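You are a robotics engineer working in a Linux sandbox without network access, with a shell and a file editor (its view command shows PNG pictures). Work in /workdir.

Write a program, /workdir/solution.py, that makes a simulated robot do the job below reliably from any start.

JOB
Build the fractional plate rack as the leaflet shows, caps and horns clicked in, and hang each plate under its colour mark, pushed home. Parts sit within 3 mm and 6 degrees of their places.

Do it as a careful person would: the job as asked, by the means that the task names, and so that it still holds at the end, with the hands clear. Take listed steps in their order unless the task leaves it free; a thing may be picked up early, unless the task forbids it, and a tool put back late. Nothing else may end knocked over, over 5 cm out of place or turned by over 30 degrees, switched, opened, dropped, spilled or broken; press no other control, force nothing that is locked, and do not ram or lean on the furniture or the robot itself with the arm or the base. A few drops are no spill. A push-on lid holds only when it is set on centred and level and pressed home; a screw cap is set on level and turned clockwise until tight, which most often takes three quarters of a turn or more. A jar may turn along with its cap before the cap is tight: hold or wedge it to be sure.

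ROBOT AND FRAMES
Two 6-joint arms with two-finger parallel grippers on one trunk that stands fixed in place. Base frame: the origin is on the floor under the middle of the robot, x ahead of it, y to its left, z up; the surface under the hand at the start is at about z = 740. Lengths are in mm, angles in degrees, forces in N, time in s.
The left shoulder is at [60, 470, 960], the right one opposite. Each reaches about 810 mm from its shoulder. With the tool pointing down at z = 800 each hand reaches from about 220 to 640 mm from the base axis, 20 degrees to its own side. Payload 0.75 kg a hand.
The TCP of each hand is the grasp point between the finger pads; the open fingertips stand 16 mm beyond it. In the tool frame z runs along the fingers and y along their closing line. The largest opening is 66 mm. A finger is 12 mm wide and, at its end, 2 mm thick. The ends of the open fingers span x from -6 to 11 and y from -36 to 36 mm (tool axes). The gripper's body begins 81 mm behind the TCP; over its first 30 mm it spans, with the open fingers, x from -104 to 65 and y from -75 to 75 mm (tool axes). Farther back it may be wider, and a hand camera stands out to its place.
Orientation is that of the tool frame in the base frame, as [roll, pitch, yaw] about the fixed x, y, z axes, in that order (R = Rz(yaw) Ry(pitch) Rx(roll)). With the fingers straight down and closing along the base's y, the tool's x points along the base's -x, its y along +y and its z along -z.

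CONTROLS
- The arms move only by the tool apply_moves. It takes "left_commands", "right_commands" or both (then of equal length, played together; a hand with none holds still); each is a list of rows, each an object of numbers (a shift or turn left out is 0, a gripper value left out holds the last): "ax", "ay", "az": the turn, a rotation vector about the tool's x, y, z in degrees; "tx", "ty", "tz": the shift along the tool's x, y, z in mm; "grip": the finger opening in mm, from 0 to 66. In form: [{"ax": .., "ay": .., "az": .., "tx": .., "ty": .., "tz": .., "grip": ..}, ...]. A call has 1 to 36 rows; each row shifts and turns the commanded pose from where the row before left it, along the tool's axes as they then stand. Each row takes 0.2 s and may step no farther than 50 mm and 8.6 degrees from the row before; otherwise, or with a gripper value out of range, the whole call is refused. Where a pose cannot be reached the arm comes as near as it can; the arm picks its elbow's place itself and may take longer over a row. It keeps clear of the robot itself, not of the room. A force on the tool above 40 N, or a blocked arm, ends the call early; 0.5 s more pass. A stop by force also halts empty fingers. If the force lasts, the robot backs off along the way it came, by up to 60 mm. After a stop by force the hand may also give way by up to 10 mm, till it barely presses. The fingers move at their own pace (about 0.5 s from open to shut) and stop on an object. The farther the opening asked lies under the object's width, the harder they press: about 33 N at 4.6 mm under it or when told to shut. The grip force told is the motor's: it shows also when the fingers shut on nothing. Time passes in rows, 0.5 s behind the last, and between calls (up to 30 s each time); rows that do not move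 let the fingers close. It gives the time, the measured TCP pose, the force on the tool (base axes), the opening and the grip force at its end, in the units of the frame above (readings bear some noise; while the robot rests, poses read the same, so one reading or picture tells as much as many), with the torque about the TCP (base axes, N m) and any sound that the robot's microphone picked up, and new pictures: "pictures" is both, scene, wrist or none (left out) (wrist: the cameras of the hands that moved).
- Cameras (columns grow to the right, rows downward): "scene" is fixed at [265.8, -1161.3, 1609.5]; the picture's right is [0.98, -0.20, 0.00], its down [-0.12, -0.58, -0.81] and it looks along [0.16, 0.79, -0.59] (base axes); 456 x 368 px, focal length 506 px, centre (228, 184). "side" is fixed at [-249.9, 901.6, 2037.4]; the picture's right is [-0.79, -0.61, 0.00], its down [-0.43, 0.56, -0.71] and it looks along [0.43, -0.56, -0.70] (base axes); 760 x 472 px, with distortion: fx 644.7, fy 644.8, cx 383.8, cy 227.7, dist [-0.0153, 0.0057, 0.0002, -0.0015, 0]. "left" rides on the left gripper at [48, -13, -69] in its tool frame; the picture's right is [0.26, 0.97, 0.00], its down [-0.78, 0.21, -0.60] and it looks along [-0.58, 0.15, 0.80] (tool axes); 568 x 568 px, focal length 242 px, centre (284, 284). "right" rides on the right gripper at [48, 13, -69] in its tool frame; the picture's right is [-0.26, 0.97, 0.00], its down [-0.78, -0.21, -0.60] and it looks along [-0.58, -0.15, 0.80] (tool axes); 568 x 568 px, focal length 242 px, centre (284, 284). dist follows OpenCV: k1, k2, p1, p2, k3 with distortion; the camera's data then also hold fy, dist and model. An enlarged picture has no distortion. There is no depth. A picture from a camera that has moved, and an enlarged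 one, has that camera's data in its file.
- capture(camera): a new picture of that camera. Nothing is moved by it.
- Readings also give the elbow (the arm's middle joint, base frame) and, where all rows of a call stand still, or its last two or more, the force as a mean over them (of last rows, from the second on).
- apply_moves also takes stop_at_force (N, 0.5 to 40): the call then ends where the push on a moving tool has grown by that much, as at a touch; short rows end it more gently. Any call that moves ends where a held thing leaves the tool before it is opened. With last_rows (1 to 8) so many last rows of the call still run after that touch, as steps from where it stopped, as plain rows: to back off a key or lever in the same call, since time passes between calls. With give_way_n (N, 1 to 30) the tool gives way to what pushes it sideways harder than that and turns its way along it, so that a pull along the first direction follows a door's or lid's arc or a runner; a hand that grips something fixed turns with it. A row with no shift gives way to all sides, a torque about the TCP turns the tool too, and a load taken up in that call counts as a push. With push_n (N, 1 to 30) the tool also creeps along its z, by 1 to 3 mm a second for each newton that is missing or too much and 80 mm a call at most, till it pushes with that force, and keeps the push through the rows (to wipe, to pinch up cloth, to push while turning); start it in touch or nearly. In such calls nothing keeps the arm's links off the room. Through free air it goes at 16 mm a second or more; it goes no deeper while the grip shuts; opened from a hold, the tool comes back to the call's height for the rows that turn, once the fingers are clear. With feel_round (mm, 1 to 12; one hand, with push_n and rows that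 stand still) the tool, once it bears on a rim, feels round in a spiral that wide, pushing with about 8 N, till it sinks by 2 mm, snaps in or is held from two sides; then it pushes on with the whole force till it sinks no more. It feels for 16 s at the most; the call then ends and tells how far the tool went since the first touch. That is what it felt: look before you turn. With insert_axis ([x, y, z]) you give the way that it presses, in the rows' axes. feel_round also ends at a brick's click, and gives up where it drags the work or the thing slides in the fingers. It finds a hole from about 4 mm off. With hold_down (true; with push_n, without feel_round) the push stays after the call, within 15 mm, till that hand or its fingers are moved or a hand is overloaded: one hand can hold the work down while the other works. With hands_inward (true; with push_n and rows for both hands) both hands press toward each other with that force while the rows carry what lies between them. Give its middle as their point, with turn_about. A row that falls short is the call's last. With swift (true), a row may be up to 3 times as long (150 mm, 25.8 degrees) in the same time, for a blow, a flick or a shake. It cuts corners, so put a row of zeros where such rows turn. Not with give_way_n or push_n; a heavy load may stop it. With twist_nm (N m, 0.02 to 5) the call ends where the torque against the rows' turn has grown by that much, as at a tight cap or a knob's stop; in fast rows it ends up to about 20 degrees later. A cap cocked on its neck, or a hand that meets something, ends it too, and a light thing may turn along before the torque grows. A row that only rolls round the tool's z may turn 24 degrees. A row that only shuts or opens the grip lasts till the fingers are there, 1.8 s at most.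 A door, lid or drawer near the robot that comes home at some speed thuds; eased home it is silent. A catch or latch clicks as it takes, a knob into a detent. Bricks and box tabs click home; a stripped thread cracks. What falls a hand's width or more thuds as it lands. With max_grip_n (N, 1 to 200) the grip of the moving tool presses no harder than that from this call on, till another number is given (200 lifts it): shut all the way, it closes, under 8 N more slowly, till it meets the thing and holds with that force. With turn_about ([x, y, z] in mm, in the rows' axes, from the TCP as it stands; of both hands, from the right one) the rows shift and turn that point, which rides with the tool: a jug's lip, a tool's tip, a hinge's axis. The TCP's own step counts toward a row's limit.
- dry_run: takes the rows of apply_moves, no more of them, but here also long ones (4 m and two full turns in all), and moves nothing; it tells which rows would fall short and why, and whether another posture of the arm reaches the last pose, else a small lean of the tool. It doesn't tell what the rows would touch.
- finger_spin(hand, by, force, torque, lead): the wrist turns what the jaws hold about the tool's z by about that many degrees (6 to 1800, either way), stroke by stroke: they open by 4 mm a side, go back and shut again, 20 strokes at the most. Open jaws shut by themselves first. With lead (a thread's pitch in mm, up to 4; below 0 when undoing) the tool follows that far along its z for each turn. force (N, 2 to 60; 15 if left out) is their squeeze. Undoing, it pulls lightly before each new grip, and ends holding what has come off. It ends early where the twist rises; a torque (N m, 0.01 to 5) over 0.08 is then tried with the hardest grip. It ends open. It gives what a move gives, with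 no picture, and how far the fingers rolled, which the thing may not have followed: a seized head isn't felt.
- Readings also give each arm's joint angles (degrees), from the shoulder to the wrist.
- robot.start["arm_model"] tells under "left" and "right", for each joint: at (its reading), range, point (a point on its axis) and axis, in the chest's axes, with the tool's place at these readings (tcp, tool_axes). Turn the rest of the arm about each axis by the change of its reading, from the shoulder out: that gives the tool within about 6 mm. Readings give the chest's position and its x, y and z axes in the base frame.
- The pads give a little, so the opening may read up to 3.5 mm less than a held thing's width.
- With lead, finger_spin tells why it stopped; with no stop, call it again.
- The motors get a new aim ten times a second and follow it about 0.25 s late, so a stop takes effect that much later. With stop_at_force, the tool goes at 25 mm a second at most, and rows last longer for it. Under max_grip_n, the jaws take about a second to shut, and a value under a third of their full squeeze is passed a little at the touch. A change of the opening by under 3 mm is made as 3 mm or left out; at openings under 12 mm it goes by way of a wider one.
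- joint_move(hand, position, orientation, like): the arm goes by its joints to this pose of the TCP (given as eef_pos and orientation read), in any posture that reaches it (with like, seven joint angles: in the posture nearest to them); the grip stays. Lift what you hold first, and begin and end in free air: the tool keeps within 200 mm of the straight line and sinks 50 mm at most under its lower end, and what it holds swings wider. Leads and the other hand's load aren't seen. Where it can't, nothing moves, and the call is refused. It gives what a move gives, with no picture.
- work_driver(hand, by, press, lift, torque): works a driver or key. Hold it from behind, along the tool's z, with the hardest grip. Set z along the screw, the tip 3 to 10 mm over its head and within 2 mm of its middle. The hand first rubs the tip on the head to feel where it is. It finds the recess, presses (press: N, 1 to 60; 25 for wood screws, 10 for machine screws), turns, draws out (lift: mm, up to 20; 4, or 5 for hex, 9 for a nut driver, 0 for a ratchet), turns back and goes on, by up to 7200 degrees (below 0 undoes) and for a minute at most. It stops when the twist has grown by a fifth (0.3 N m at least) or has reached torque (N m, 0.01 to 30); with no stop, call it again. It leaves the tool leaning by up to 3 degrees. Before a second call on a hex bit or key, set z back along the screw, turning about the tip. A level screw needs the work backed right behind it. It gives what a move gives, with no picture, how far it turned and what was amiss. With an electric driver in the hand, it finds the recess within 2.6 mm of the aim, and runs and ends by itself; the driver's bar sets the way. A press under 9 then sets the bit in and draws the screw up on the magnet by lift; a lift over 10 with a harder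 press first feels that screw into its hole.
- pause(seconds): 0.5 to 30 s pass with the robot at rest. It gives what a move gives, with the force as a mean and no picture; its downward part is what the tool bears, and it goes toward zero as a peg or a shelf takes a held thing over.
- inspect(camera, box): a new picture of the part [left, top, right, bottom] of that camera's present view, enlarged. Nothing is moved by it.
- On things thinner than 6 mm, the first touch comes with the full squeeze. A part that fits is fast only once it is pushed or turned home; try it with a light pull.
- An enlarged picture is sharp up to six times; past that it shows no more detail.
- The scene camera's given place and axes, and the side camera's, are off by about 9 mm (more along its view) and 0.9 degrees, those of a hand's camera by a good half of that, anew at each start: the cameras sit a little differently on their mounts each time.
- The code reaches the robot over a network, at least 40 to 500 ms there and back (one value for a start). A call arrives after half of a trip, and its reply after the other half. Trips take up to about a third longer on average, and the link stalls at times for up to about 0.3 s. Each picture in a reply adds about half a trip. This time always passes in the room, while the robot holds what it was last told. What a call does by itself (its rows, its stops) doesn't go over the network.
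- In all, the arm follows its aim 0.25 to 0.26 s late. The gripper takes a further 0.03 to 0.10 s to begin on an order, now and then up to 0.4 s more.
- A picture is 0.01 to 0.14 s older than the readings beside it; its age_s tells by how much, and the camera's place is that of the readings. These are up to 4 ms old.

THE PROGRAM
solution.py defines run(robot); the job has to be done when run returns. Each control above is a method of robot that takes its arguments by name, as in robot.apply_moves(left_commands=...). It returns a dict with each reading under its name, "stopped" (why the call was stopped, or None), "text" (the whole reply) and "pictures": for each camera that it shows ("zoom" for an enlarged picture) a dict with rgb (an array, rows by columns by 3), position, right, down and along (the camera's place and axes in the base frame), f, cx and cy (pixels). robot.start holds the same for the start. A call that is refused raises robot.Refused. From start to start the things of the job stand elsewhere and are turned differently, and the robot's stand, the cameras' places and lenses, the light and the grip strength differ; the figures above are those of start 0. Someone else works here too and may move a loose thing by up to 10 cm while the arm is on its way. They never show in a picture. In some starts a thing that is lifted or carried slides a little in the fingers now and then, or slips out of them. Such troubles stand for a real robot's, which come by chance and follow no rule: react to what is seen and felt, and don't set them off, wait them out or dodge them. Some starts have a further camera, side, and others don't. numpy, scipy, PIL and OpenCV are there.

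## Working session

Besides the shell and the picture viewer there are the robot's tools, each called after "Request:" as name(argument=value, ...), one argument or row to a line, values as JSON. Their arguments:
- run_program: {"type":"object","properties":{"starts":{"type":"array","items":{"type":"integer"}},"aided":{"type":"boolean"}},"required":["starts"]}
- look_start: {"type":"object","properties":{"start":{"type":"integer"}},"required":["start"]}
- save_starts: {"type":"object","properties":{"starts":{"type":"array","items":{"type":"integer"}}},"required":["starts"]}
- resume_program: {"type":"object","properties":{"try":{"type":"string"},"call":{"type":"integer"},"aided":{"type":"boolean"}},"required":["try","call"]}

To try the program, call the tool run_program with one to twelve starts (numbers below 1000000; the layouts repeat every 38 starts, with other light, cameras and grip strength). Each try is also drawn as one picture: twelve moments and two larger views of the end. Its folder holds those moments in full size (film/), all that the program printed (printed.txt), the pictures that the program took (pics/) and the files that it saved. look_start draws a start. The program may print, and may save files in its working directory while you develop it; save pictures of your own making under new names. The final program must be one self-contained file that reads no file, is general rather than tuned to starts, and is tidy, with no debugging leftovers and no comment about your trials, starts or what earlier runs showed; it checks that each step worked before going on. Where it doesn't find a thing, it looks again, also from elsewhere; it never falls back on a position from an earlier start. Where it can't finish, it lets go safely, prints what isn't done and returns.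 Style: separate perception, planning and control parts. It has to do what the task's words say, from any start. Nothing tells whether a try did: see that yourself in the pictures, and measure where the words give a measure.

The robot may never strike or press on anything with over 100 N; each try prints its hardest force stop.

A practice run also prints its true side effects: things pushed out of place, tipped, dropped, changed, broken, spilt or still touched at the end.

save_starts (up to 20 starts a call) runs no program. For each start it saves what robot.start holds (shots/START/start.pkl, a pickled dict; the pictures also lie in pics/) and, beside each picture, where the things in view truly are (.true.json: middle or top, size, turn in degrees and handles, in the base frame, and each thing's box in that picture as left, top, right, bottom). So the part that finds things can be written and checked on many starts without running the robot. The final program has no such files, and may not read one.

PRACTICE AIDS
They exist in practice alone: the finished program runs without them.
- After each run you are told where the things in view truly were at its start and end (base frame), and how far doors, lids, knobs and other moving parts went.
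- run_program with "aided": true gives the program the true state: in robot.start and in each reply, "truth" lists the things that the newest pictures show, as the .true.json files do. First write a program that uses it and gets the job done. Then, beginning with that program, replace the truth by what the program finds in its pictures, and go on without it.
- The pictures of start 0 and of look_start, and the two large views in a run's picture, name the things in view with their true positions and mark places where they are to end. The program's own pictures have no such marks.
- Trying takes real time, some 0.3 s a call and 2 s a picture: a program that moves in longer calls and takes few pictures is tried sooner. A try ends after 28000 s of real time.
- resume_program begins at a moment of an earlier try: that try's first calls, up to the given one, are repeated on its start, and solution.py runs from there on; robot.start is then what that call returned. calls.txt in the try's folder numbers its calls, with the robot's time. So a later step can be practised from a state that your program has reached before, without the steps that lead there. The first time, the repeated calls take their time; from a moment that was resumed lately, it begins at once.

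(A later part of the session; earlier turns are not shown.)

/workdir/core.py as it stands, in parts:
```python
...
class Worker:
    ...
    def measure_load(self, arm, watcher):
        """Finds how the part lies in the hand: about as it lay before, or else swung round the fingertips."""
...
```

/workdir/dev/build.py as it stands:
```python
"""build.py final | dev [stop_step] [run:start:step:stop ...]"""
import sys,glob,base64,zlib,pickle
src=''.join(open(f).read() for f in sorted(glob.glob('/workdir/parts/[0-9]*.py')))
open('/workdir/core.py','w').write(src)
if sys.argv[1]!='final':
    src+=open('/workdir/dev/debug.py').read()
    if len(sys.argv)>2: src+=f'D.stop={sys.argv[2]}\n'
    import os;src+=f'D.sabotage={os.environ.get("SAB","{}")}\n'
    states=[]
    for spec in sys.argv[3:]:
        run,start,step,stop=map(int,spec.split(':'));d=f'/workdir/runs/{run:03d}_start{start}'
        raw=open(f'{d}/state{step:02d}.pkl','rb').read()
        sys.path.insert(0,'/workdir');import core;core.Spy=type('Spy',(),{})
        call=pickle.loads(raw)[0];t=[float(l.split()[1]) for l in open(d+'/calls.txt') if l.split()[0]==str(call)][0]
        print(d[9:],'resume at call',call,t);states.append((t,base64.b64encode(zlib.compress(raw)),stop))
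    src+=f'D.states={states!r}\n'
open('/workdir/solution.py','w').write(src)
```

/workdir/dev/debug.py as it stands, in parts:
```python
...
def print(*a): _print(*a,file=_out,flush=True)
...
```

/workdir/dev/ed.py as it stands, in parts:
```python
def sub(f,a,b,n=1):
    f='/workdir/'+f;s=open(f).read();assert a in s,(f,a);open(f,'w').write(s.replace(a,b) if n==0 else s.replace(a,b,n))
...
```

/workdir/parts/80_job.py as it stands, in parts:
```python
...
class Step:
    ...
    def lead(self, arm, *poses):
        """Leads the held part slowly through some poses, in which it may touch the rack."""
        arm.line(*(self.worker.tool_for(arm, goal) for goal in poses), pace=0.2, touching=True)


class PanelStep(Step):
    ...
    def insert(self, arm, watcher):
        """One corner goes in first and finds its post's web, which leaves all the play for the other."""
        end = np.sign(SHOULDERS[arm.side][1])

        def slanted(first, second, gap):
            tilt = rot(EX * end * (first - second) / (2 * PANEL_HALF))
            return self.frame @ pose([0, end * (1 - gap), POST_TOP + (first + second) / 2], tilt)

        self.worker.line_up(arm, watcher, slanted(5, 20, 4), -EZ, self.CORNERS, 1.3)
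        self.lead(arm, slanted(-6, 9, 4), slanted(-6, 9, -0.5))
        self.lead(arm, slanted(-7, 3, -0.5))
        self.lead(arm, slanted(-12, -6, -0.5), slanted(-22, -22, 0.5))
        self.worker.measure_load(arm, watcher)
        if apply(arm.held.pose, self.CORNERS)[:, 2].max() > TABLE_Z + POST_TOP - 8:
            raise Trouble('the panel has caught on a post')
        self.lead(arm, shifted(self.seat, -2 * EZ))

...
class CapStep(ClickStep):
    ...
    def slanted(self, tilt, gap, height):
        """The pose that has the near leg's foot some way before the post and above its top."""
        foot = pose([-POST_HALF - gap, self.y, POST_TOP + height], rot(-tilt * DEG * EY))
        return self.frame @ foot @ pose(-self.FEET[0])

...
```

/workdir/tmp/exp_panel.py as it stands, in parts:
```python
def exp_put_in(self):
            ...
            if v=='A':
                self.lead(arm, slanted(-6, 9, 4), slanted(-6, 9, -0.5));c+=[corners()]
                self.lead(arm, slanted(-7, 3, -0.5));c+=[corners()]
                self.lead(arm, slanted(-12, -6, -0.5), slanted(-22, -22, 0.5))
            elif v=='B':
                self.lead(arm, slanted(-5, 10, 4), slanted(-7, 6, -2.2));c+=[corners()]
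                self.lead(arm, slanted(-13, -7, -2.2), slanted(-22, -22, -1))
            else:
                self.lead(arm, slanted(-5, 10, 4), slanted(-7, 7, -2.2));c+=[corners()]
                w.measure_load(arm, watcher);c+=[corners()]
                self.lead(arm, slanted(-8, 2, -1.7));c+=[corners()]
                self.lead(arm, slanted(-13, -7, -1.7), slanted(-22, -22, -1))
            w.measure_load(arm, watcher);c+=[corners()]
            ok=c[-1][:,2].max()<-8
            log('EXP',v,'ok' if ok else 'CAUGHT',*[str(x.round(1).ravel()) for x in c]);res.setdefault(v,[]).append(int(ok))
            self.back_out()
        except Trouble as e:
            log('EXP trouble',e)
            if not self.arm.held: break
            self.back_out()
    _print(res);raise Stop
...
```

```bash
cd /workdir && cat > tmp/e1.py <<'EOF'
from ed import *
sub('parts/80_job.py', """        self.lead(arm, slanted(-6, 9, 4), slanted(-6, 9, -0.5))
        self.lead(arm, slanted(-7, 3, -0.5))
        self.lead(arm, slanted(-12, -6, -0.5), slanted(-22, -22, 0.5))
""", """        self.lead(arm, slanted(-5, 10, 4), slanted(-7, 7, -2.2))
        self.worker.measure_load(arm, watcher)
        self.lead(arm, slanted(-8, 2, -2))
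        self.lead(arm, slanted(-13, -7, -2), slanted(-22, -22, -1))
""")
EOF
./py tmp/e1.py && cat parts/10_geometry.py | sed -n 1,120p && awk 'length>120{print FILENAME":"FNR": "length}' parts/*.py; python3 -m pyflakes --version 2>&1 | head -1
```

```text
"""Builds the fractional plate rack and hangs the plates on it.

Parts of this file: geometry, models of the kit and the gripper, perception, the arms' model,
control, planning, and the job itself.  Lengths are in mm, angles in radians unless named so.
"""
import re
from collections import Counter, namedtuple
from contextlib import contextmanager, suppress
from functools import partial
from itertools import product

import cv2
import numpy as np
from scipy.linalg import block_diag
from scipy.spatial import ConvexHull
from scipy.spatial.transform import Rotation

DEG = np.pi / 180
EX, EY, EZ = np.eye(3)


# ======================================================================================
# Geometry: rigid poses (4 x 4 matrices) and simple solids
# ======================================================================================

def unit(v):
    v = np.asarray(v, float)
    return v / np.maximum(np.linalg.norm(v, axis=-1, keepdims=True), 1e-12)


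def rot(vector):
    return cv2.Rodrigues(np.array(vector, float))[0]


def rotvec(matrix):
    return Rotation.from_matrix(matrix[:3, :3]).as_rotvec()


def pose(position=(0, 0, 0), rotation=np.eye(3)):
    out = np.eye(4)
    out[:3, :3], out[:3, 3] = rotation, position
    return out


def inverse(p):
    return pose(-p[:3, :3].T @ p[:3, 3], p[:3, :3].T)


def apply(p, points):
    return np.asarray(points, float) @ p[:3, :3].T + p[:3, 3]


def shifted(p, shift):
    return pose(shift) @ p


def backed(tool, distance):
    return shifted(tool, -distance * tool[:3, 2])


def motion(twist, centre):
    """The rigid motion that turns by twist[3:] about centre and shifts by twist[:3]."""
    turn = rot(twist[3:])
    return pose(centre + twist[:3] - turn @ centre, turn)


def difference(goal, now):
    """The shift and the turn, in the outer axes, that take one pose to another."""
    return np.r_[goal[:3, 3] - now[:3, 3], rotvec(goal[:3, :3] @ now[:3, :3].T)]


def moved(p, twist):
    return motion(np.asarray(twist, float), p[:3, 3]) @ p


def spread(shift, turn_deg, axes=np.eye(3)):
    """Covariance of a pose from standard deviations along and about the given axes."""
    frame = np.kron(np.eye(2), axes)
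    sigma = np.r_[np.broadcast_to(shift, 3), np.broadcast_to(turn_deg, 3) * DEG]
    return frame @ np.diag(sigma ** 2) @ frame.T


def pose_slopes(function, at, step=1e-5):
    """How the pose that a function gives shifts and turns with each of its arguments."""
    here = function(at)
    return np.array([difference(function(at + nudge), here) / step for nudge in step * np.eye(len(at))]).T


def sigmas(shift, turn_deg):
    return np.r_[[shift] * 3, [turn_deg * DEG] * 3]


def cube(middle, size):
    """The middles of a cube's faces."""
    return middle + np.r_[np.eye(3), -np.eye(3)] * size / 2


def thinned(points, pitch):
    return points[np.unique(np.round(points / pitch), axis=0, return_index=True)[1]]


class Belief:
    """A mean with its covariance."""

    def __init__(self, mean, sigma):
        self.mean, self.covariance = np.array(mean, float), np.diag(np.square(sigma))

    def fade(self, part, kept, sigma):
        """Lets a part drift back toward a mean of zero and a spread of sigma."""
        scale = np.ones(len(self.mean))
        scale[part] = kept
        self.mean = self.mean * scale
        self.covariance = self.covariance * np.outer(scale, scale)
        self.covariance[part, part] += np.diag((1 - kept ** 2) * np.square(sigma))

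    def observe(self, slopes, miss, noise):
        gain = self.covariance @ slopes.T @ np.linalg.inv(slopes @ self.covariance @ slopes.T + noise)
        self.mean = self.mean + gain @ miss
        self.covariance = self.covariance - gain @ slopes @ self.covariance

parts/20_models.py:125: 121
parts/30_perception.py:341: 121
parts/35_sight.py:170: 122
parts/35_sight.py:174: 121
parts/40_arm.py:142: 121
parts/60_planning.py:70: 121
parts/60_planning.py:387: 121
parts/60_planning.py:469: 122
parts/80_job.py:284: 124
parts/80_job.py:303: 121
python3.13: No module named pyflakes
```

```bash
cd /workdir && cat parts/30_perception.py
```

```text
# ======================================================================================
# Perception: fitting the models' edges to the pictures
# ======================================================================================

OPPONENT = np.array([[0.58, 0.58, 0.58], [1.2, 0.0, -1.2], [-0.7, 1.4, -0.7]], np.float32)
PEAKS = 4


def shade(rgb):
    """Colours as brightness and two stressed hues, on a scale that ignores the light's level."""
    return np.log(np.asarray(rgb, np.float32) + 20) @ OPPONENT.T


class Lens:
    """How a camera maps points to pixels."""

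    def __init__(self, data):
        self.f, self.middle = data['f'], np.array([data['cx'], data['cy']])
        self.size = np.array(data['rgb'].shape[1::-1])

    def project(self, camera, points):
        local = apply(inverse(camera), points)
        return self.middle + self.f * local[..., :2] / np.maximum(local[..., 2:], 1e-3)

    def rays(self, camera, pixels):
        flat = (np.asarray(pixels, float) - self.middle) / self.f
        return unit(np.concatenate([flat, np.ones_like(flat[..., :1])], axis=-1)) @ camera[:3, :3].T

    def contains(self, pixels, border=3):
        return ((pixels > border) & (pixels < self.size - border)).all(-1)


class Picture(Lens):
    """One picture, free of distortion."""

    def __init__(self, data):
        super().__init__(data)
        self.rgb = np.ascontiguousarray(data['rgb'])
        if 'dist' in data:
            matrix = np.array([[self.f, 0, data['cx'] - 0.5], [0, self.f, data['cy'] - 0.5], [0, 0, 1]])
            self.rgb = cv2.undistort(self.rgb, matrix, np.array(data['dist']))
        self.shades = cv2.GaussianBlur(shade(self.rgb), (0, 0), 0.8)

    def sample(self, pixels):
        grid = (pixels - 0.5).astype(np.float32)
        return cv2.remap(self.shades, grid, None, cv2.INTER_LINEAR, borderMode=cv2.BORDER_REPLICATE)


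def given_camera(data):
    axes = Rotation.from_matrix(np.c_[data['right'], data['down'], data['along']]).as_matrix()
    return pose(data['position'], axes)


class View:
    """Pictures taken from one camera pose, the hands that may be in the way, and that pose's covariance."""

    def __init__(self, camera, pictures, hands=(), doubt=None):
        self.camera, self.pictures, self.hands, self.doubt = camera, pictures, list(hands), doubt


def cast(bodies, eye, rays):
    """The distance to the first solid along each ray, and that solid's colour."""
    distance = np.full(len(rays), np.inf)
    colour = np.tile(np.array(TABLE_COLOUR, float), (len(rays), 1))
    for body in bodies:
        local_eye, local_rays = apply(inverse(body.pose), eye), rays @ body.pose[:3, :3]
        for solid in body.solids:
            toward = solid.centre - local_eye
            span = toward @ toward - solid.radius ** 2
            near = np.nonzero(local_rays @ toward > (np.sqrt(span) if span > 0 else -np.inf))[0]
            if len(near):
                entry = solid.entry(local_eye, local_rays[near])
                first = entry < distance[near]
                distance[near[first]], colour[near[first]] = entry[first], solid.colour
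    return distance, colour


class Edges:
    """The points of the bodies' edges that a picture should show."""

    def __init__(self, camera, picture, bodies, others=(), spacing=5.0):
        eye, parts = camera[:3, 3], [[np.zeros((0, n)) for n in (3, 3, 3, 3, 1)]]
        axis = picture.rays(camera, picture.size / 2)
        cone = np.arccos((picture.rays(camera, [[0, 0], picture.size, picture.size * [0, 1],
                                                picture.size * [1, 0]]) @ axis).min())
        for index, body in enumerate(bodies):
            local_eye, axes = apply(inverse(body.pose), eye), body.pose[:3, :3]
            for solid in body.solids:
                toward = axes @ (solid.centre - local_eye)
                far = np.linalg.norm(toward)
                aside = np.arccos(np.clip(toward @ axis / far, -1, 1))
                if solid.traced and (far < solid.radius or aside < cone + np.arcsin(solid.radius / far)):
                    pitch = spacing * max(far - solid.radius / 2, 50) / picture.f
                    points, tangent, out = solid.outline(local_eye, pitch)
                    parts.append([apply(body.pose, points), tangent @ axes.T, out @ axes.T,
                                  0 * points + solid.colour, np.full((len(points), 1), index)])
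        points, tangent, out, inner, owner = (np.vstack(a) for a in zip(*parts))
        self.total = len(points)
        pixels = picture.project(camera, points)
        keep = np.nonzero(picture.contains(pixels) & ((points - eye) @ camera[:3, 2] > 10))[0]
        far = np.linalg.norm(points[keep] - eye, axis=1)
        beside = points[keep] + out[keep] * (1.5 * far / picture.f)[:, None]
        hit, outer = cast([*bodies, *others], eye, unit(beside - eye))
        seen = hit > far * (1 - 3 / picture.f) - 1.0
        keep, outer = keep[seen], outer[seen]
        step = unit(picture.project(camera, points[keep] + 0.05 * tangent[keep]) - pixels[keep])
        normal = np.c_[-step[:, 1], step[:, 0]]
        away = picture.project(camera, points[keep] + 0.05 * out[keep]) - pixels[keep]
        normal[(normal * away).sum(1) < 0] *= -1
        rim = out[keep].any(1)
        contrast = (shade(outer) - shade(inner[keep])) * rim[:, None]
        signed = np.linalg.norm(contrast, axis=1) > 0.55
        self.index, self.points, self.pixels, self.normal = keep, points[keep], pixels[keep], normal
        self.owner = owner[keep, 0].astype(int)
        self.contrast = unit(contrast) * signed[:, None]
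        self.weight = np.where(signed, 1.0, np.where(rim, 0.6, 0.35))
        self.camera, self.picture = camera, picture

    def slopes(self, centre):
        """Pixels that each edge point moves along its normal per unit of twist about centre."""
        local = apply(inverse(self.camera), self.points)
        across = -(self.normal * local[:, :2]).sum(1) / local[:, 2]
        gain = (np.c_[self.normal, across] * (self.picture.f / local[:, 2:])) @ self.camera[:3, :3].T
        return np.c_[gain, np.cross(self.points - centre, gain)]

    def search(self, reach):
        """The strongest fitting edges within reach along each normal: offsets and strengths."""
        if not len(self.points):
            return np.zeros((0, PEAKS)), np.zeros((0, PEAKS))
        steps = np.arange(-reach - 2, reach + 3.0)
        line = self.pixels[:, None] + steps[:, None] * self.normal[:, None]
        sideways = self.normal[:, None, ::-1] * [-1, 1]
        profile = sum(self.picture.sample(line + k * sideways) for k in (-2, -1, 0, 1, 2)) / 5
        change = (profile[:, 2:] - profile[:, :-2]) / 2
        slope = np.where(self.contrast.any(1)[:, None], np.einsum('nsc,nc->ns', change, self.contrast),
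                         0.8 * np.linalg.norm(change, axis=2))
        before, here, after = slope[:, :-2], slope[:, 1:-1], slope[:, 2:]
        height = np.where((here >= before) & (here > after), np.maximum(here - 0.012, 0), 0)
        place = steps[2:-2] + 0.5 * (before - after) / np.minimum(before - 2 * here + after, -1e-6)
        best = np.argsort(-height, axis=1)[:, :PEAKS]
        height = np.take_along_axis(height, best, axis=1)
        return np.take_along_axis(place, best, axis=1), height / (height + 0.05)

    def tolerance(self):
        """How far, in pixels, a true edge may lie off the model's."""
        far = np.linalg.norm(self.points - self.camera[:3, 3], axis=1)
        return np.hypot(0.7, 0.2 * self.picture.f / far)

    def agreement(self):
        """For each point, how well an edge lies on it, from 0 to 1."""
        slack = 1.5 * self.tolerance()[:, None]
        offset, strength = self.search(int(3 + slack.max(initial=0)))
        return (np.minimum(2 * strength, 1) * np.exp(-0.5 * (offset / slack) ** 2)).max(1)


class Fit:
    """The rigid motion of some bodies that lays their edges on those in the pictures.

    Cameras disagree a little, so each of several views has a small shift of its own; these follow the twist.
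    """

    PASSES, TRIALS, KEPT = 4, 500, 8
    WORTH, DISAGREEMENT = 0.12, 0.8

    def __init__(self, views, bodies, centre, prior, others=()):
        self.views, self.bodies, self.others = views, bodies, others
        prior = block_diag(prior, np.eye(3 * len(views)) * (self.DISAGREEMENT if len(views) > 1 else 1e-3) ** 2)
        self.centre, self.prior = np.array(centre, float), np.linalg.inv(prior)
        self.twist, self.covariance = np.zeros(len(prior)), prior
        self.random = np.random.default_rng(0)
        window = prior
        for turn in range(self.PASSES):
            if not self._improve(window, turn):
                break
            window = np.linalg.inv(np.linalg.inv(0.3 * window) + np.linalg.inv(self.covariance) / 150)
        self._judge()
        self.twist, self.covariance = self.twist[:6], self.covariance[:6, :6]
        self.motion = motion(self.twist, self.centre)
        self.pose = self.motion @ bodies[0].pose

    def _edges(self):
        """The edges in each picture, with the number of its view."""
        bodies = [body.at(motion(self.twist[:6], self.centre) @ body.pose) for body in self.bodies]
        return [(Edges(shifted(view.camera, -shift), picture, bodies, [*self.others, *view.hands]), number)
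                for number, (view, shift) in enumerate(zip(self.views, self.twist[6:].reshape(-1, 3)))
                for picture in view.pictures]

    def _improve(self, window, turn):
        found = []
        for edges, number in self._edges():
            if len(edges.points):
                slopes = edges.slopes(self.centre + self.twist[:3])
                slopes = np.c_[slopes, np.kron(np.eye(len(self.views))[number], slopes[:, :3])]
                doubt = np.percentile(np.sqrt(np.einsum('ni,ij,nj->n', slopes, window, slopes)), 75)
                found.append((2.5 * doubt + 3, edges, slopes))
        if not found:
            return False
        limit = max(45, min(reach for reach, _, _ in found))
        parts = [(slopes, *edges.search(int(min(reach, 70))), edges.weight,
                  np.hypot(edges.tolerance(), 0.06 * reach * (turn < self.PASSES - 1)))
                 for reach, edges, slopes in found if reach <= limit]
        slopes, offset, strength, weight, slack = (np.concatenate(a) for a in zip(*parts))
        strength = strength * weight[:, None]
        if (strength[:, 0] > 0).sum() < 6:
            return False
        slopes, offset = slopes / slack[:, None], offset / slack[:, None]
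        steps = np.zeros((1, len(self.twist)))
        if turn < self.PASSES - 1:
            steps = np.r_[steps, self._guesses(slopes, offset, strength, window)]
        for _ in range(6):
            miss = offset - (steps @ slopes.T)[..., None]
            match = strength * np.exp(-0.25 * miss ** 2)
            pick = match.argmax(2)[..., None]
            match, miss = (np.take_along_axis(a, pick, 2)[..., 0] for a in (match, miss))
            weighted = self.WORTH * match[..., None] * slopes
            information = weighted.transpose(0, 2, 1) @ slopes + self.prior
            pull = np.einsum('hni,hn->hi', weighted, miss) - (self.twist + steps) @ self.prior
            steps = steps + np.linalg.solve(information, pull[..., None])[..., 0]
        best = self._scores(steps, slopes, offset, strength).argmax()
        turned = rotvec(rot(steps[best, 3:6]) @ rot(self.twist[3:6]))
        self.twist = self.twist + steps[best]
        self.twist[3:6] = turned
        self.covariance = np.linalg.inv(information[best])
        return True

    def _guesses(self, slopes, offset, strength, window):
        """The best of many motions, each made to fit a few edges drawn at random."""
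        odds = strength.ravel() ** 2
        drawn = self.random.choice(odds.size, (self.TRIALS, 6), p=odds / odds.sum())
        used = np.arange(6) < self.random.integers(3, 7, (self.TRIALS, 1))
        rows, goal = slopes[drawn // PEAKS] * used[..., None], offset.ravel()[drawn]
        steps = np.linalg.solve(rows.transpose(0, 2, 1) @ rows + np.linalg.inv(window),
                                np.einsum('hni,hn->hi', rows, goal)[..., None])[..., 0]
        few = slice(None, None, len(slopes) // 400 + 1)
        scores = self._scores(steps, slopes[few] / 1.5, offset[few] / 1.5, strength[few] * few.step)
        return steps[np.argsort(-scores)[:self.KEPT]]

    def _scores(self, steps, slopes, offset, strength):
        miss = (offset - (steps @ slopes.T)[..., None]).astype(np.float32)
        twists = self.twist + steps
        return (2 * self.WORTH * (strength * np.exp(-0.25 * miss ** 2)).max(2).sum(1)
                - 0.5 * np.einsum('hi,ij,hj->h', twists, self.prior, twists))

    def _judge(self):
        """`support`: the weight of the edge points in view; `quality`: the share of it that is met."""
        self.edges = [edges for edges, _ in self._edges()]
        self.support = sum(edges.weight.sum() for edges in self.edges)
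        self.score = sum(edges.weight @ edges.agreement() for edges in self.edges)
        self.quality = self.score / max(self.support, 1e-9)
        self.good = self.quality > 0.5 and self.support > 12
        self.merit = self.score - 0.5 * self.support
        self.plain = self.quality > 0.7 and self.support > 30


def best_of(fits):
    return max(fits, key=lambda fit: (fit.good, fit.merit))


# ======================================================================================
# Perception: looking for things by their colour
# ======================================================================================

PALETTE = [TABLE_COLOUR, RED, GREY, BLACK, (200, 170, 40), (50, 125, 65), *(RINGS[kind].colour for kind in MARKS)]
TABLE_GRID = np.array([(x, y, TABLE_Z) for x in range(200, 740, 20) for y in range(-640, 560, 20)])
SEARCH_PITCH = 4
SEARCH_GRID = np.array([[(x, y, TABLE_Z) for y in range(-740, 600, SEARCH_PITCH)]
                        for x in range(170, 820, SEARCH_PITCH)])


def looks_like(colours, colour):
    return np.linalg.norm((shade(colours) - shade(colour)) * [0.25, 1, 1], axis=-1) < 0.3


def likeness(view, colour):
    """For each pixel of a view's first picture, how likely it shows a thing of that colour."""
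    picture = view.pictures[0]
    pixels = picture.project(view.camera, TABLE_GRID)
    table = picture.sample(pixels[picture.contains(pixels)][None])[0]
    wooden = table[:, 1] >= np.percentile(table[:, 1], 50)
    shades = picture.shades - np.median(table[wooden], axis=0) + shade(TABLE_COLOUR)
    apart = (shades[:, :, None] - shade(PALETTE)) / np.float32([0.7, 0.25, 0.25])
    odds = np.exp(-0.5 * (apart ** 2).sum(-1) ** 0.75)
    return odds[..., looks_like(PALETTE, colour)].sum(-1) / (odds.sum(-1) + 1e-9)


def uncovered(view, bodies=()):
    """One for the pixels of a view's first picture that neither the hands nor some bodies cover, else zero."""
    picture = view.pictures[0]
    mask = np.ones(picture.size[::-1], np.float32)
    for body in (*bodies, *view.hands):
        for solid in body.solids:
            points = apply(body.pose, solid.corners if isinstance(solid, Hull) else solid.skin(20))
            points = points[(points - view.camera[:3, 3]) @ view.camera[:3, 2] > 5]
            if len(points) > 2:
                cv2.fillConvexPoly(mask, cv2.convexHull(picture.project(view.camera, points).astype(np.int32)), 0)
    return cv2.erode(mask, np.ones((3, 3), np.uint8))


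def scan(view, colour, points, blur):
    """The evidence for a colour at each of the points, above zero if it is there and zero where they are not seen."""
    picture = view.pictures[0]
    width = blur * picture.f / np.linalg.norm(points.reshape(-1, 3).mean(0) - view.camera[:3, 3])
    evidence = cv2.GaussianBlur((likeness(view, colour) - 0.1) * uncovered(view), (0, 0), width)
    pixels = picture.project(view.camera, points)
    column, row = np.moveaxis(np.clip(pixels, 0, picture.size - 1).astype(int), -1, 0)
    return evidence[row, column] * picture.contains(pixels, 0)


def blots(view, colour, shapes, known):
    """For each (height, bore, radius) and each place of the search grid, how well such a patch of a colour shows."""
    picture, free = view.pictures[0], uncovered(view, known)
    alike, layers = likeness(view, colour) * free, []
    for height, bore, radius in shapes:
        pixels = (picture.project(view.camera, SEARCH_GRID + height * EZ) - 0.5).astype(np.float32)
        seen, found = (cv2.remap(image, pixels, None, cv2.INTER_LINEAR) for image in (free, alike))
        far = np.hypot(*np.mgrid[-24:25, -24:25]) * SEARCH_PITCH
        inside, around = (bore <= far) & (far <= radius), (far < bore - 8) | (abs(far - radius - 25) < 13)
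        layers.append(cv2.filter2D(found - 0.06 * seen, -1, inside / inside.sum())
                      - cv2.filter2D(found, -1, 1.5 * around / around.sum()))
    return np.array(layers)


def on_table(x, y, yaw, height=0.0):
    return pose([x, y, TABLE_Z + height], rot(yaw * EZ))


def peaks(places, scores, apart, count):
    """The indices of the highest scores whose places lie apart from each other."""
    scores = np.array(scores, float)
    for _ in range(count):
        best = scores.argmax()
        yield best
        scores[np.linalg.norm(places - places[best], axis=1) < apart] = -np.inf


def kit_guesses(views):
    """The frames of the kit at which its plates and its dark parts best match the pictures."""
    _, parts = packed_kit(np.eye(4))
    samples = {RINGS[kind].colour: np.vstack([apply(p.pose, p.solids[0].skin(60)[::4]) for p in parts if p.kind == kind])
               for kind in ('orange', 'teal')}
    samples[GREY] = np.array([(x, y, BASE_TOP) for x in (-70, -25, 20) for y in range(-170, 171, 68)]
                             + [p.position for p in parts if p.kind in ('horn', 'bumper')] * 3)
    places = np.array([(x, y, TABLE_Z) for x in range(340, 641, 10) for y in range(-400, 401, 10)])
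    yaws = np.arange(-20, 21, 4) * DEG
    score = 0
    for colour, points in samples.items():
        points = places[:, None, None] + np.array([points @ rot(yaw * EZ).T for yaw in yaws])
        score += sum(scan(view, colour, points.astype(np.float32), 8).mean(-1) for view in views)
    return [on_table(*places[k, :2], yaws[score[k].argmax()]) for k in peaks(places, score.max(1), 40, 12)]


def slide_of(views, bodies, frame, unknown, others=()):
    """How some bodies lie shifted and turned on the table, about a frame's origin.

    Gives that twist, the standard deviations that it amounts to, and how well the bodies then fit the pictures.
    """
    level = np.eye(6)[:, [0, 1, 5]]
    information, pull, fits = 1e-9 * np.eye(3), np.zeros(3), []
    for view in views:
        lever = pose_slopes(lambda twist: motion(twist, view.camera[:3, 3]) @ frame, np.zeros(6))
        doubt = lever @ view.doubt @ lever.T
        fits.append(Fit([view], bodies, frame[:3, 3], doubt + unknown, others))
        if fits[-1].good:
            weight = level.T @ np.linalg.inv(doubt + fits[-1].covariance)
            information, pull = information + weight @ level, pull + weight @ fits[-1].twist
    step = np.linalg.solve(information, pull)
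    return level @ step, np.sqrt(step @ pull), sum(f.score for f in fits) / max(sum(f.support for f in fits), 300)


def match_kit(views, frame):
    """Refines a guess of the kit's frame; also tells how well the kit then fits the pictures."""
    for unknown in (spread([20, 20, 0], [0, 0, 4]), spread([8, 8, 0], [0, 0, 1.5])):
        fixtures, parts = packed_kit(frame)
        twist, _, quality = slide_of(views, fixtures + [part for part in parts if part.kind != 'panel'], frame, unknown)
        frame = moved(frame, twist)
    return frame, quality
```

```bash
cd /workdir && for x in 20_models:125 30_perception:341 35_sight:170 35_sight:174 40_arm:142 60_planning:70 60_planning:387 60_planning:469 80_job:284 80_job:303; do f=${x%:*}; n=${x#*:}; sed -n "${n}p" parts/$f.py; done; sed -n 1,108p parts/40_arm.py; cat > dev/unused.py <<'EOF'
import ast,re,collections
src=open('/workdir/core.py').read();t=ast.parse(src)
use=collections.Counter()
for n in ast.walk(t):
    if isinstance(n,ast.Name) and isinstance(n.ctx,ast.Load): use[n.id]+=1
    if isinstance(n,ast.Attribute) and isinstance(n.ctx,ast.Load): use[n.attr]+=1
for n in ast.walk(t):
    names=[]
    if isinstance(n,(ast.FunctionDef,ast.ClassDef)): names=[n.name]
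    if isinstance(n,ast.Name) and isinstance(n.ctx,ast.Store): names=[n.id]
    if isinstance(n,ast.Attribute) and isinstance(n.ctx,ast.Store): names=[n.attr]
    if isinstance(n,ast.alias): names=[n.asname or n.name]
    for k in names:
        if not use[k] and k not in('_','run','__init__'): print('unused',k,n.lineno)
    if isinstance(n,ast.FunctionDef):
        loads={m.id for m in ast.walk(n) if isinstance(m,ast.Name) and isinstance(m.ctx,ast.Load)}
        for a in n.args.args:
            if a.arg not in loads and a.arg!='self': print('unused arg',n.name,a.arg,n.lineno)
        for m in ast.walk(n):
            if isinstance(m,ast.Name) and isinstance(m.ctx,ast.Store) and m.id not in loads and m.id!='_': print('unused local',n.name,m.id,m.lineno)
for i,l in enumerate(src.split('\n')):
    if len(l)>120: print('long',i+1,len(l))
EOF
./py dev/build.py final; ./py dev/unused.py | grep -v long
```

```text
    return [Hull([(x + depth, y, z) for x, z in ((0, 7), (150, 263.5)) for depth in (0, 2) for y in (-210, 210)], PAPER),
    samples = {RINGS[kind].colour: np.vstack([apply(p.pose, p.solids[0].skin(60)[::4]) for p in parts if p.kind == kind])
            close = [self.look(name, cube(apply(guesses[0], solid.centre), 2 * solid.radius + 100)) for name in self.arms]
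            yield self._match(part, panel_poses(self.scene.frame), list(views.values()), spread([8, 20, 1], [0.5, 5, 4]))
            rows.append(dict(zip(('tx', 'ty', 'tz', 'ax', 'ay', 'az'), np.r_[step[:3, 3], rotvec(step) / DEG].tolist())))
                    ((70 - lean) / 30) ** 2 + abs(x + 8) / 50 if lean >= 0 else np.inf, (14 - x) / 5 + max(lean, 0) / 40)
                or cheapest(sorted(options, key=lambda option: option[0])[:8], by_second_stop)[1] or (None, NO_TRANSFER))
        for (_, first), (_, last) in sorted(product(lifts(arm.q), lifts(goal)), key=lambda ends: ends[0][0] + ends[1][0]):
            return [(cost + abs(y - 1.6 * self.y) / 25, apply(self.frame, [x, y, z])) for y in range(-reach, reach + 1, 30)]
            arm.push(apply(self.part.pose, HORN_LENGTH / 2 * EX), self.direction(EX), self.FORCES, steady, self.DOWNWARD)


# ======================================================================================
# The arms' model: kinematics, the errors of the readings, and the joints' play
# ======================================================================================

SHOULDERS = {'left': np.array([60.0, 470.0, 960.0]), 'right': np.array([60.0, -470.0, 960.0])}
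UPPER_ARM, FOREARM, WRIST_TO_TCP, ELBOW_OFFSET = 305.94, 300.0, 200.0, np.arctan2(60, 300)
HAND_BULK = np.array([(0, 0, 10, 28), (0, 0, -40, 73), (0, 75, -92, 31), (0, -75, -92, 31), (-100, 0, -110, 47),
                      (50, 0, -80, 35), (0, 0, -200, 35)], float)
FLANGE = rot([0, -np.pi / 2, 0]) @ np.diag([-1.0, 1.0, -1.0])


def elbow_of(side, q):
    return SHOULDERS[side] + UPPER_ARM * rot(EZ * q[0]) @ rot(EY * (q[1] + ELBOW_OFFSET)) @ EZ


def forward(side, q):
    """The tool's pose for six joint angles."""
    forearm = rot(EZ * q[0]) @ rot(EY * (q[1] + q[2] - np.pi / 2))
    axes = forearm @ rot(EX * q[3]) @ rot(EY * q[4]) @ rot(EX * q[5]) @ FLANGE
    return pose(elbow_of(side, q) + FOREARM * forearm[:, 0] + WRIST_TO_TCP * axes[:, 2], axes)


def backward(side, tool, reached=False):
    """The joint angles for a pose of the tool, with the elbow up; None if it is out of reach and not `reached`."""
    wrist = tool[:3, 3] - WRIST_TO_TCP * tool[:3, 2] - SHOULDERS[side]
    cosine = (wrist @ wrist - UPPER_ARM ** 2 - FOREARM ** 2) / (2 * UPPER_ARM * FOREARM)
    if abs(cosine) > 1 and not reached:
        return None
    cosine = np.clip(cosine, -0.9999, 0.9999)
    waist, bend = np.arctan2(wrist[1], wrist[0]), np.arccos(cosine)
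    rise = (np.arctan2(np.hypot(*wrist[:2]), wrist[2])
            - np.arctan2(FOREARM * np.sin(bend), UPPER_ARM + FOREARM * cosine))
    hand = (rot(EZ * waist) @ rot(EY * (rise + bend - np.pi / 2))).T @ tool[:3, :3] @ FLANGE.T
    return np.array([waist, rise - ELBOW_OFFSET, bend + ELBOW_OFFSET, np.arctan2(hand[1, 0], -hand[2, 0]),
                     np.arccos(np.clip(hand[0, 0], -1, 1)), np.arctan2(hand[0, 1], hand[0, 2])])


def meets_trunk(side, q):
    """Whether a hand comes too near the beam that carries the arms, or a shoulder's pedestal."""
    x, y, z = apply(forward(side, q), HAND_BULK[:, :3]).T
    beam = np.hypot(np.maximum(x - 155, 0), np.maximum(z - 805, 0))
    pedestal = np.hypot(np.maximum(np.hypot(x - 73, abs(y) - 470) - 68, 0), np.maximum(z - 892, 0))
    return (np.minimum(beam, pedestal) < HAND_BULK[:, 3]).any()


def sampled(corners, step=3 * DEG):
    return np.vstack([np.linspace(a, b, int(abs(b - a).max() / step) + 2) for a, b in zip(corners, corners[1:])])


class Calibration:
    """Where the tool truly is for given joint readings, as learnt from what its camera sees."""

    JOINTS, STAND, TOOL, PASSING = (slice(k, k + 6) for k in (0, 6, 12, 18))
    PASSING_SIGMA = sigmas(0.6, 0.15)

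    def __init__(self, side):
        self.side = side
        self.errors = Belief(np.zeros(24), np.r_[np.array([1.2, 1.2, 1.2, 3, 3, 3]) * DEG, sigmas(7, 0.6),
                                                 sigmas(1.5, 0.3), self.PASSING_SIGMA])

    def _frames(self, errors):
        return (motion(errors[self.STAND], SHOULDERS[self.side]),
                motion(errors[self.TOOL] + errors[self.PASSING], np.zeros(3)))

    def tool(self, q, errors=None):
        errors = self.errors.mean if errors is None else errors
        stand, tip = self._frames(errors)
        return stand @ forward(self.side, q + errors[self.JOINTS]) @ tip

    def joints(self, tool):
        stand, tip = self._frames(self.errors.mean)
        q = backward(self.side, inverse(stand) @ tool @ inverse(tip))
        return None if q is None else q - self.errors.mean[self.JOINTS]

    def _slopes(self, q, eye):
        return pose_slopes(lambda errors: self.tool(q, errors) @ eye, self.errors.mean)

    def doubt(self, q, eye):
        """The covariance of the camera's pose."""
        slopes = self._slopes(q, eye)
        return slopes @ self.errors.covariance @ slopes.T

    def learn(self, q, eye, camera, covariance):
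        """Takes in the camera's pose and covariance from a fit that had `doubt` as its prior."""
        slopes, before = self._slopes(q, eye), self.doubt(q, eye)
        gain = self.errors.covariance @ slopes.T @ np.linalg.inv(before)
        for _ in range(3):
            self.errors.mean = self.errors.mean + gain @ difference(camera, self.tool(q) @ eye)
        self.errors.covariance = self.errors.covariance - gain @ (before - covariance) @ gain.T

    def distrust(self):
        self.errors.covariance[self.PASSING, self.PASSING] += np.diag(sigmas(2.5, 0.7) ** 2)

    def travelled(self, turn):
        self.errors.fade(self.PASSING, np.exp(-turn / (25 * DEG)), self.PASSING_SIGMA)


class Drive:
    """Turns wanted joint angles and forces into rows.

    A joint comes to rest at its command plus its sag, less its play in the direction of its last
    move, less what it yields to a load.  Sag, play and any drift of the commanded pose are learnt
    from the readings.  A load is a point in the tool's frame and the force that the tool exerts there.
    """

    SAG, PLAY, AIM = (slice(k, k + 6) for k in (0, 6, 12))
unused local hindrance grasp 1764
unused total 547
```

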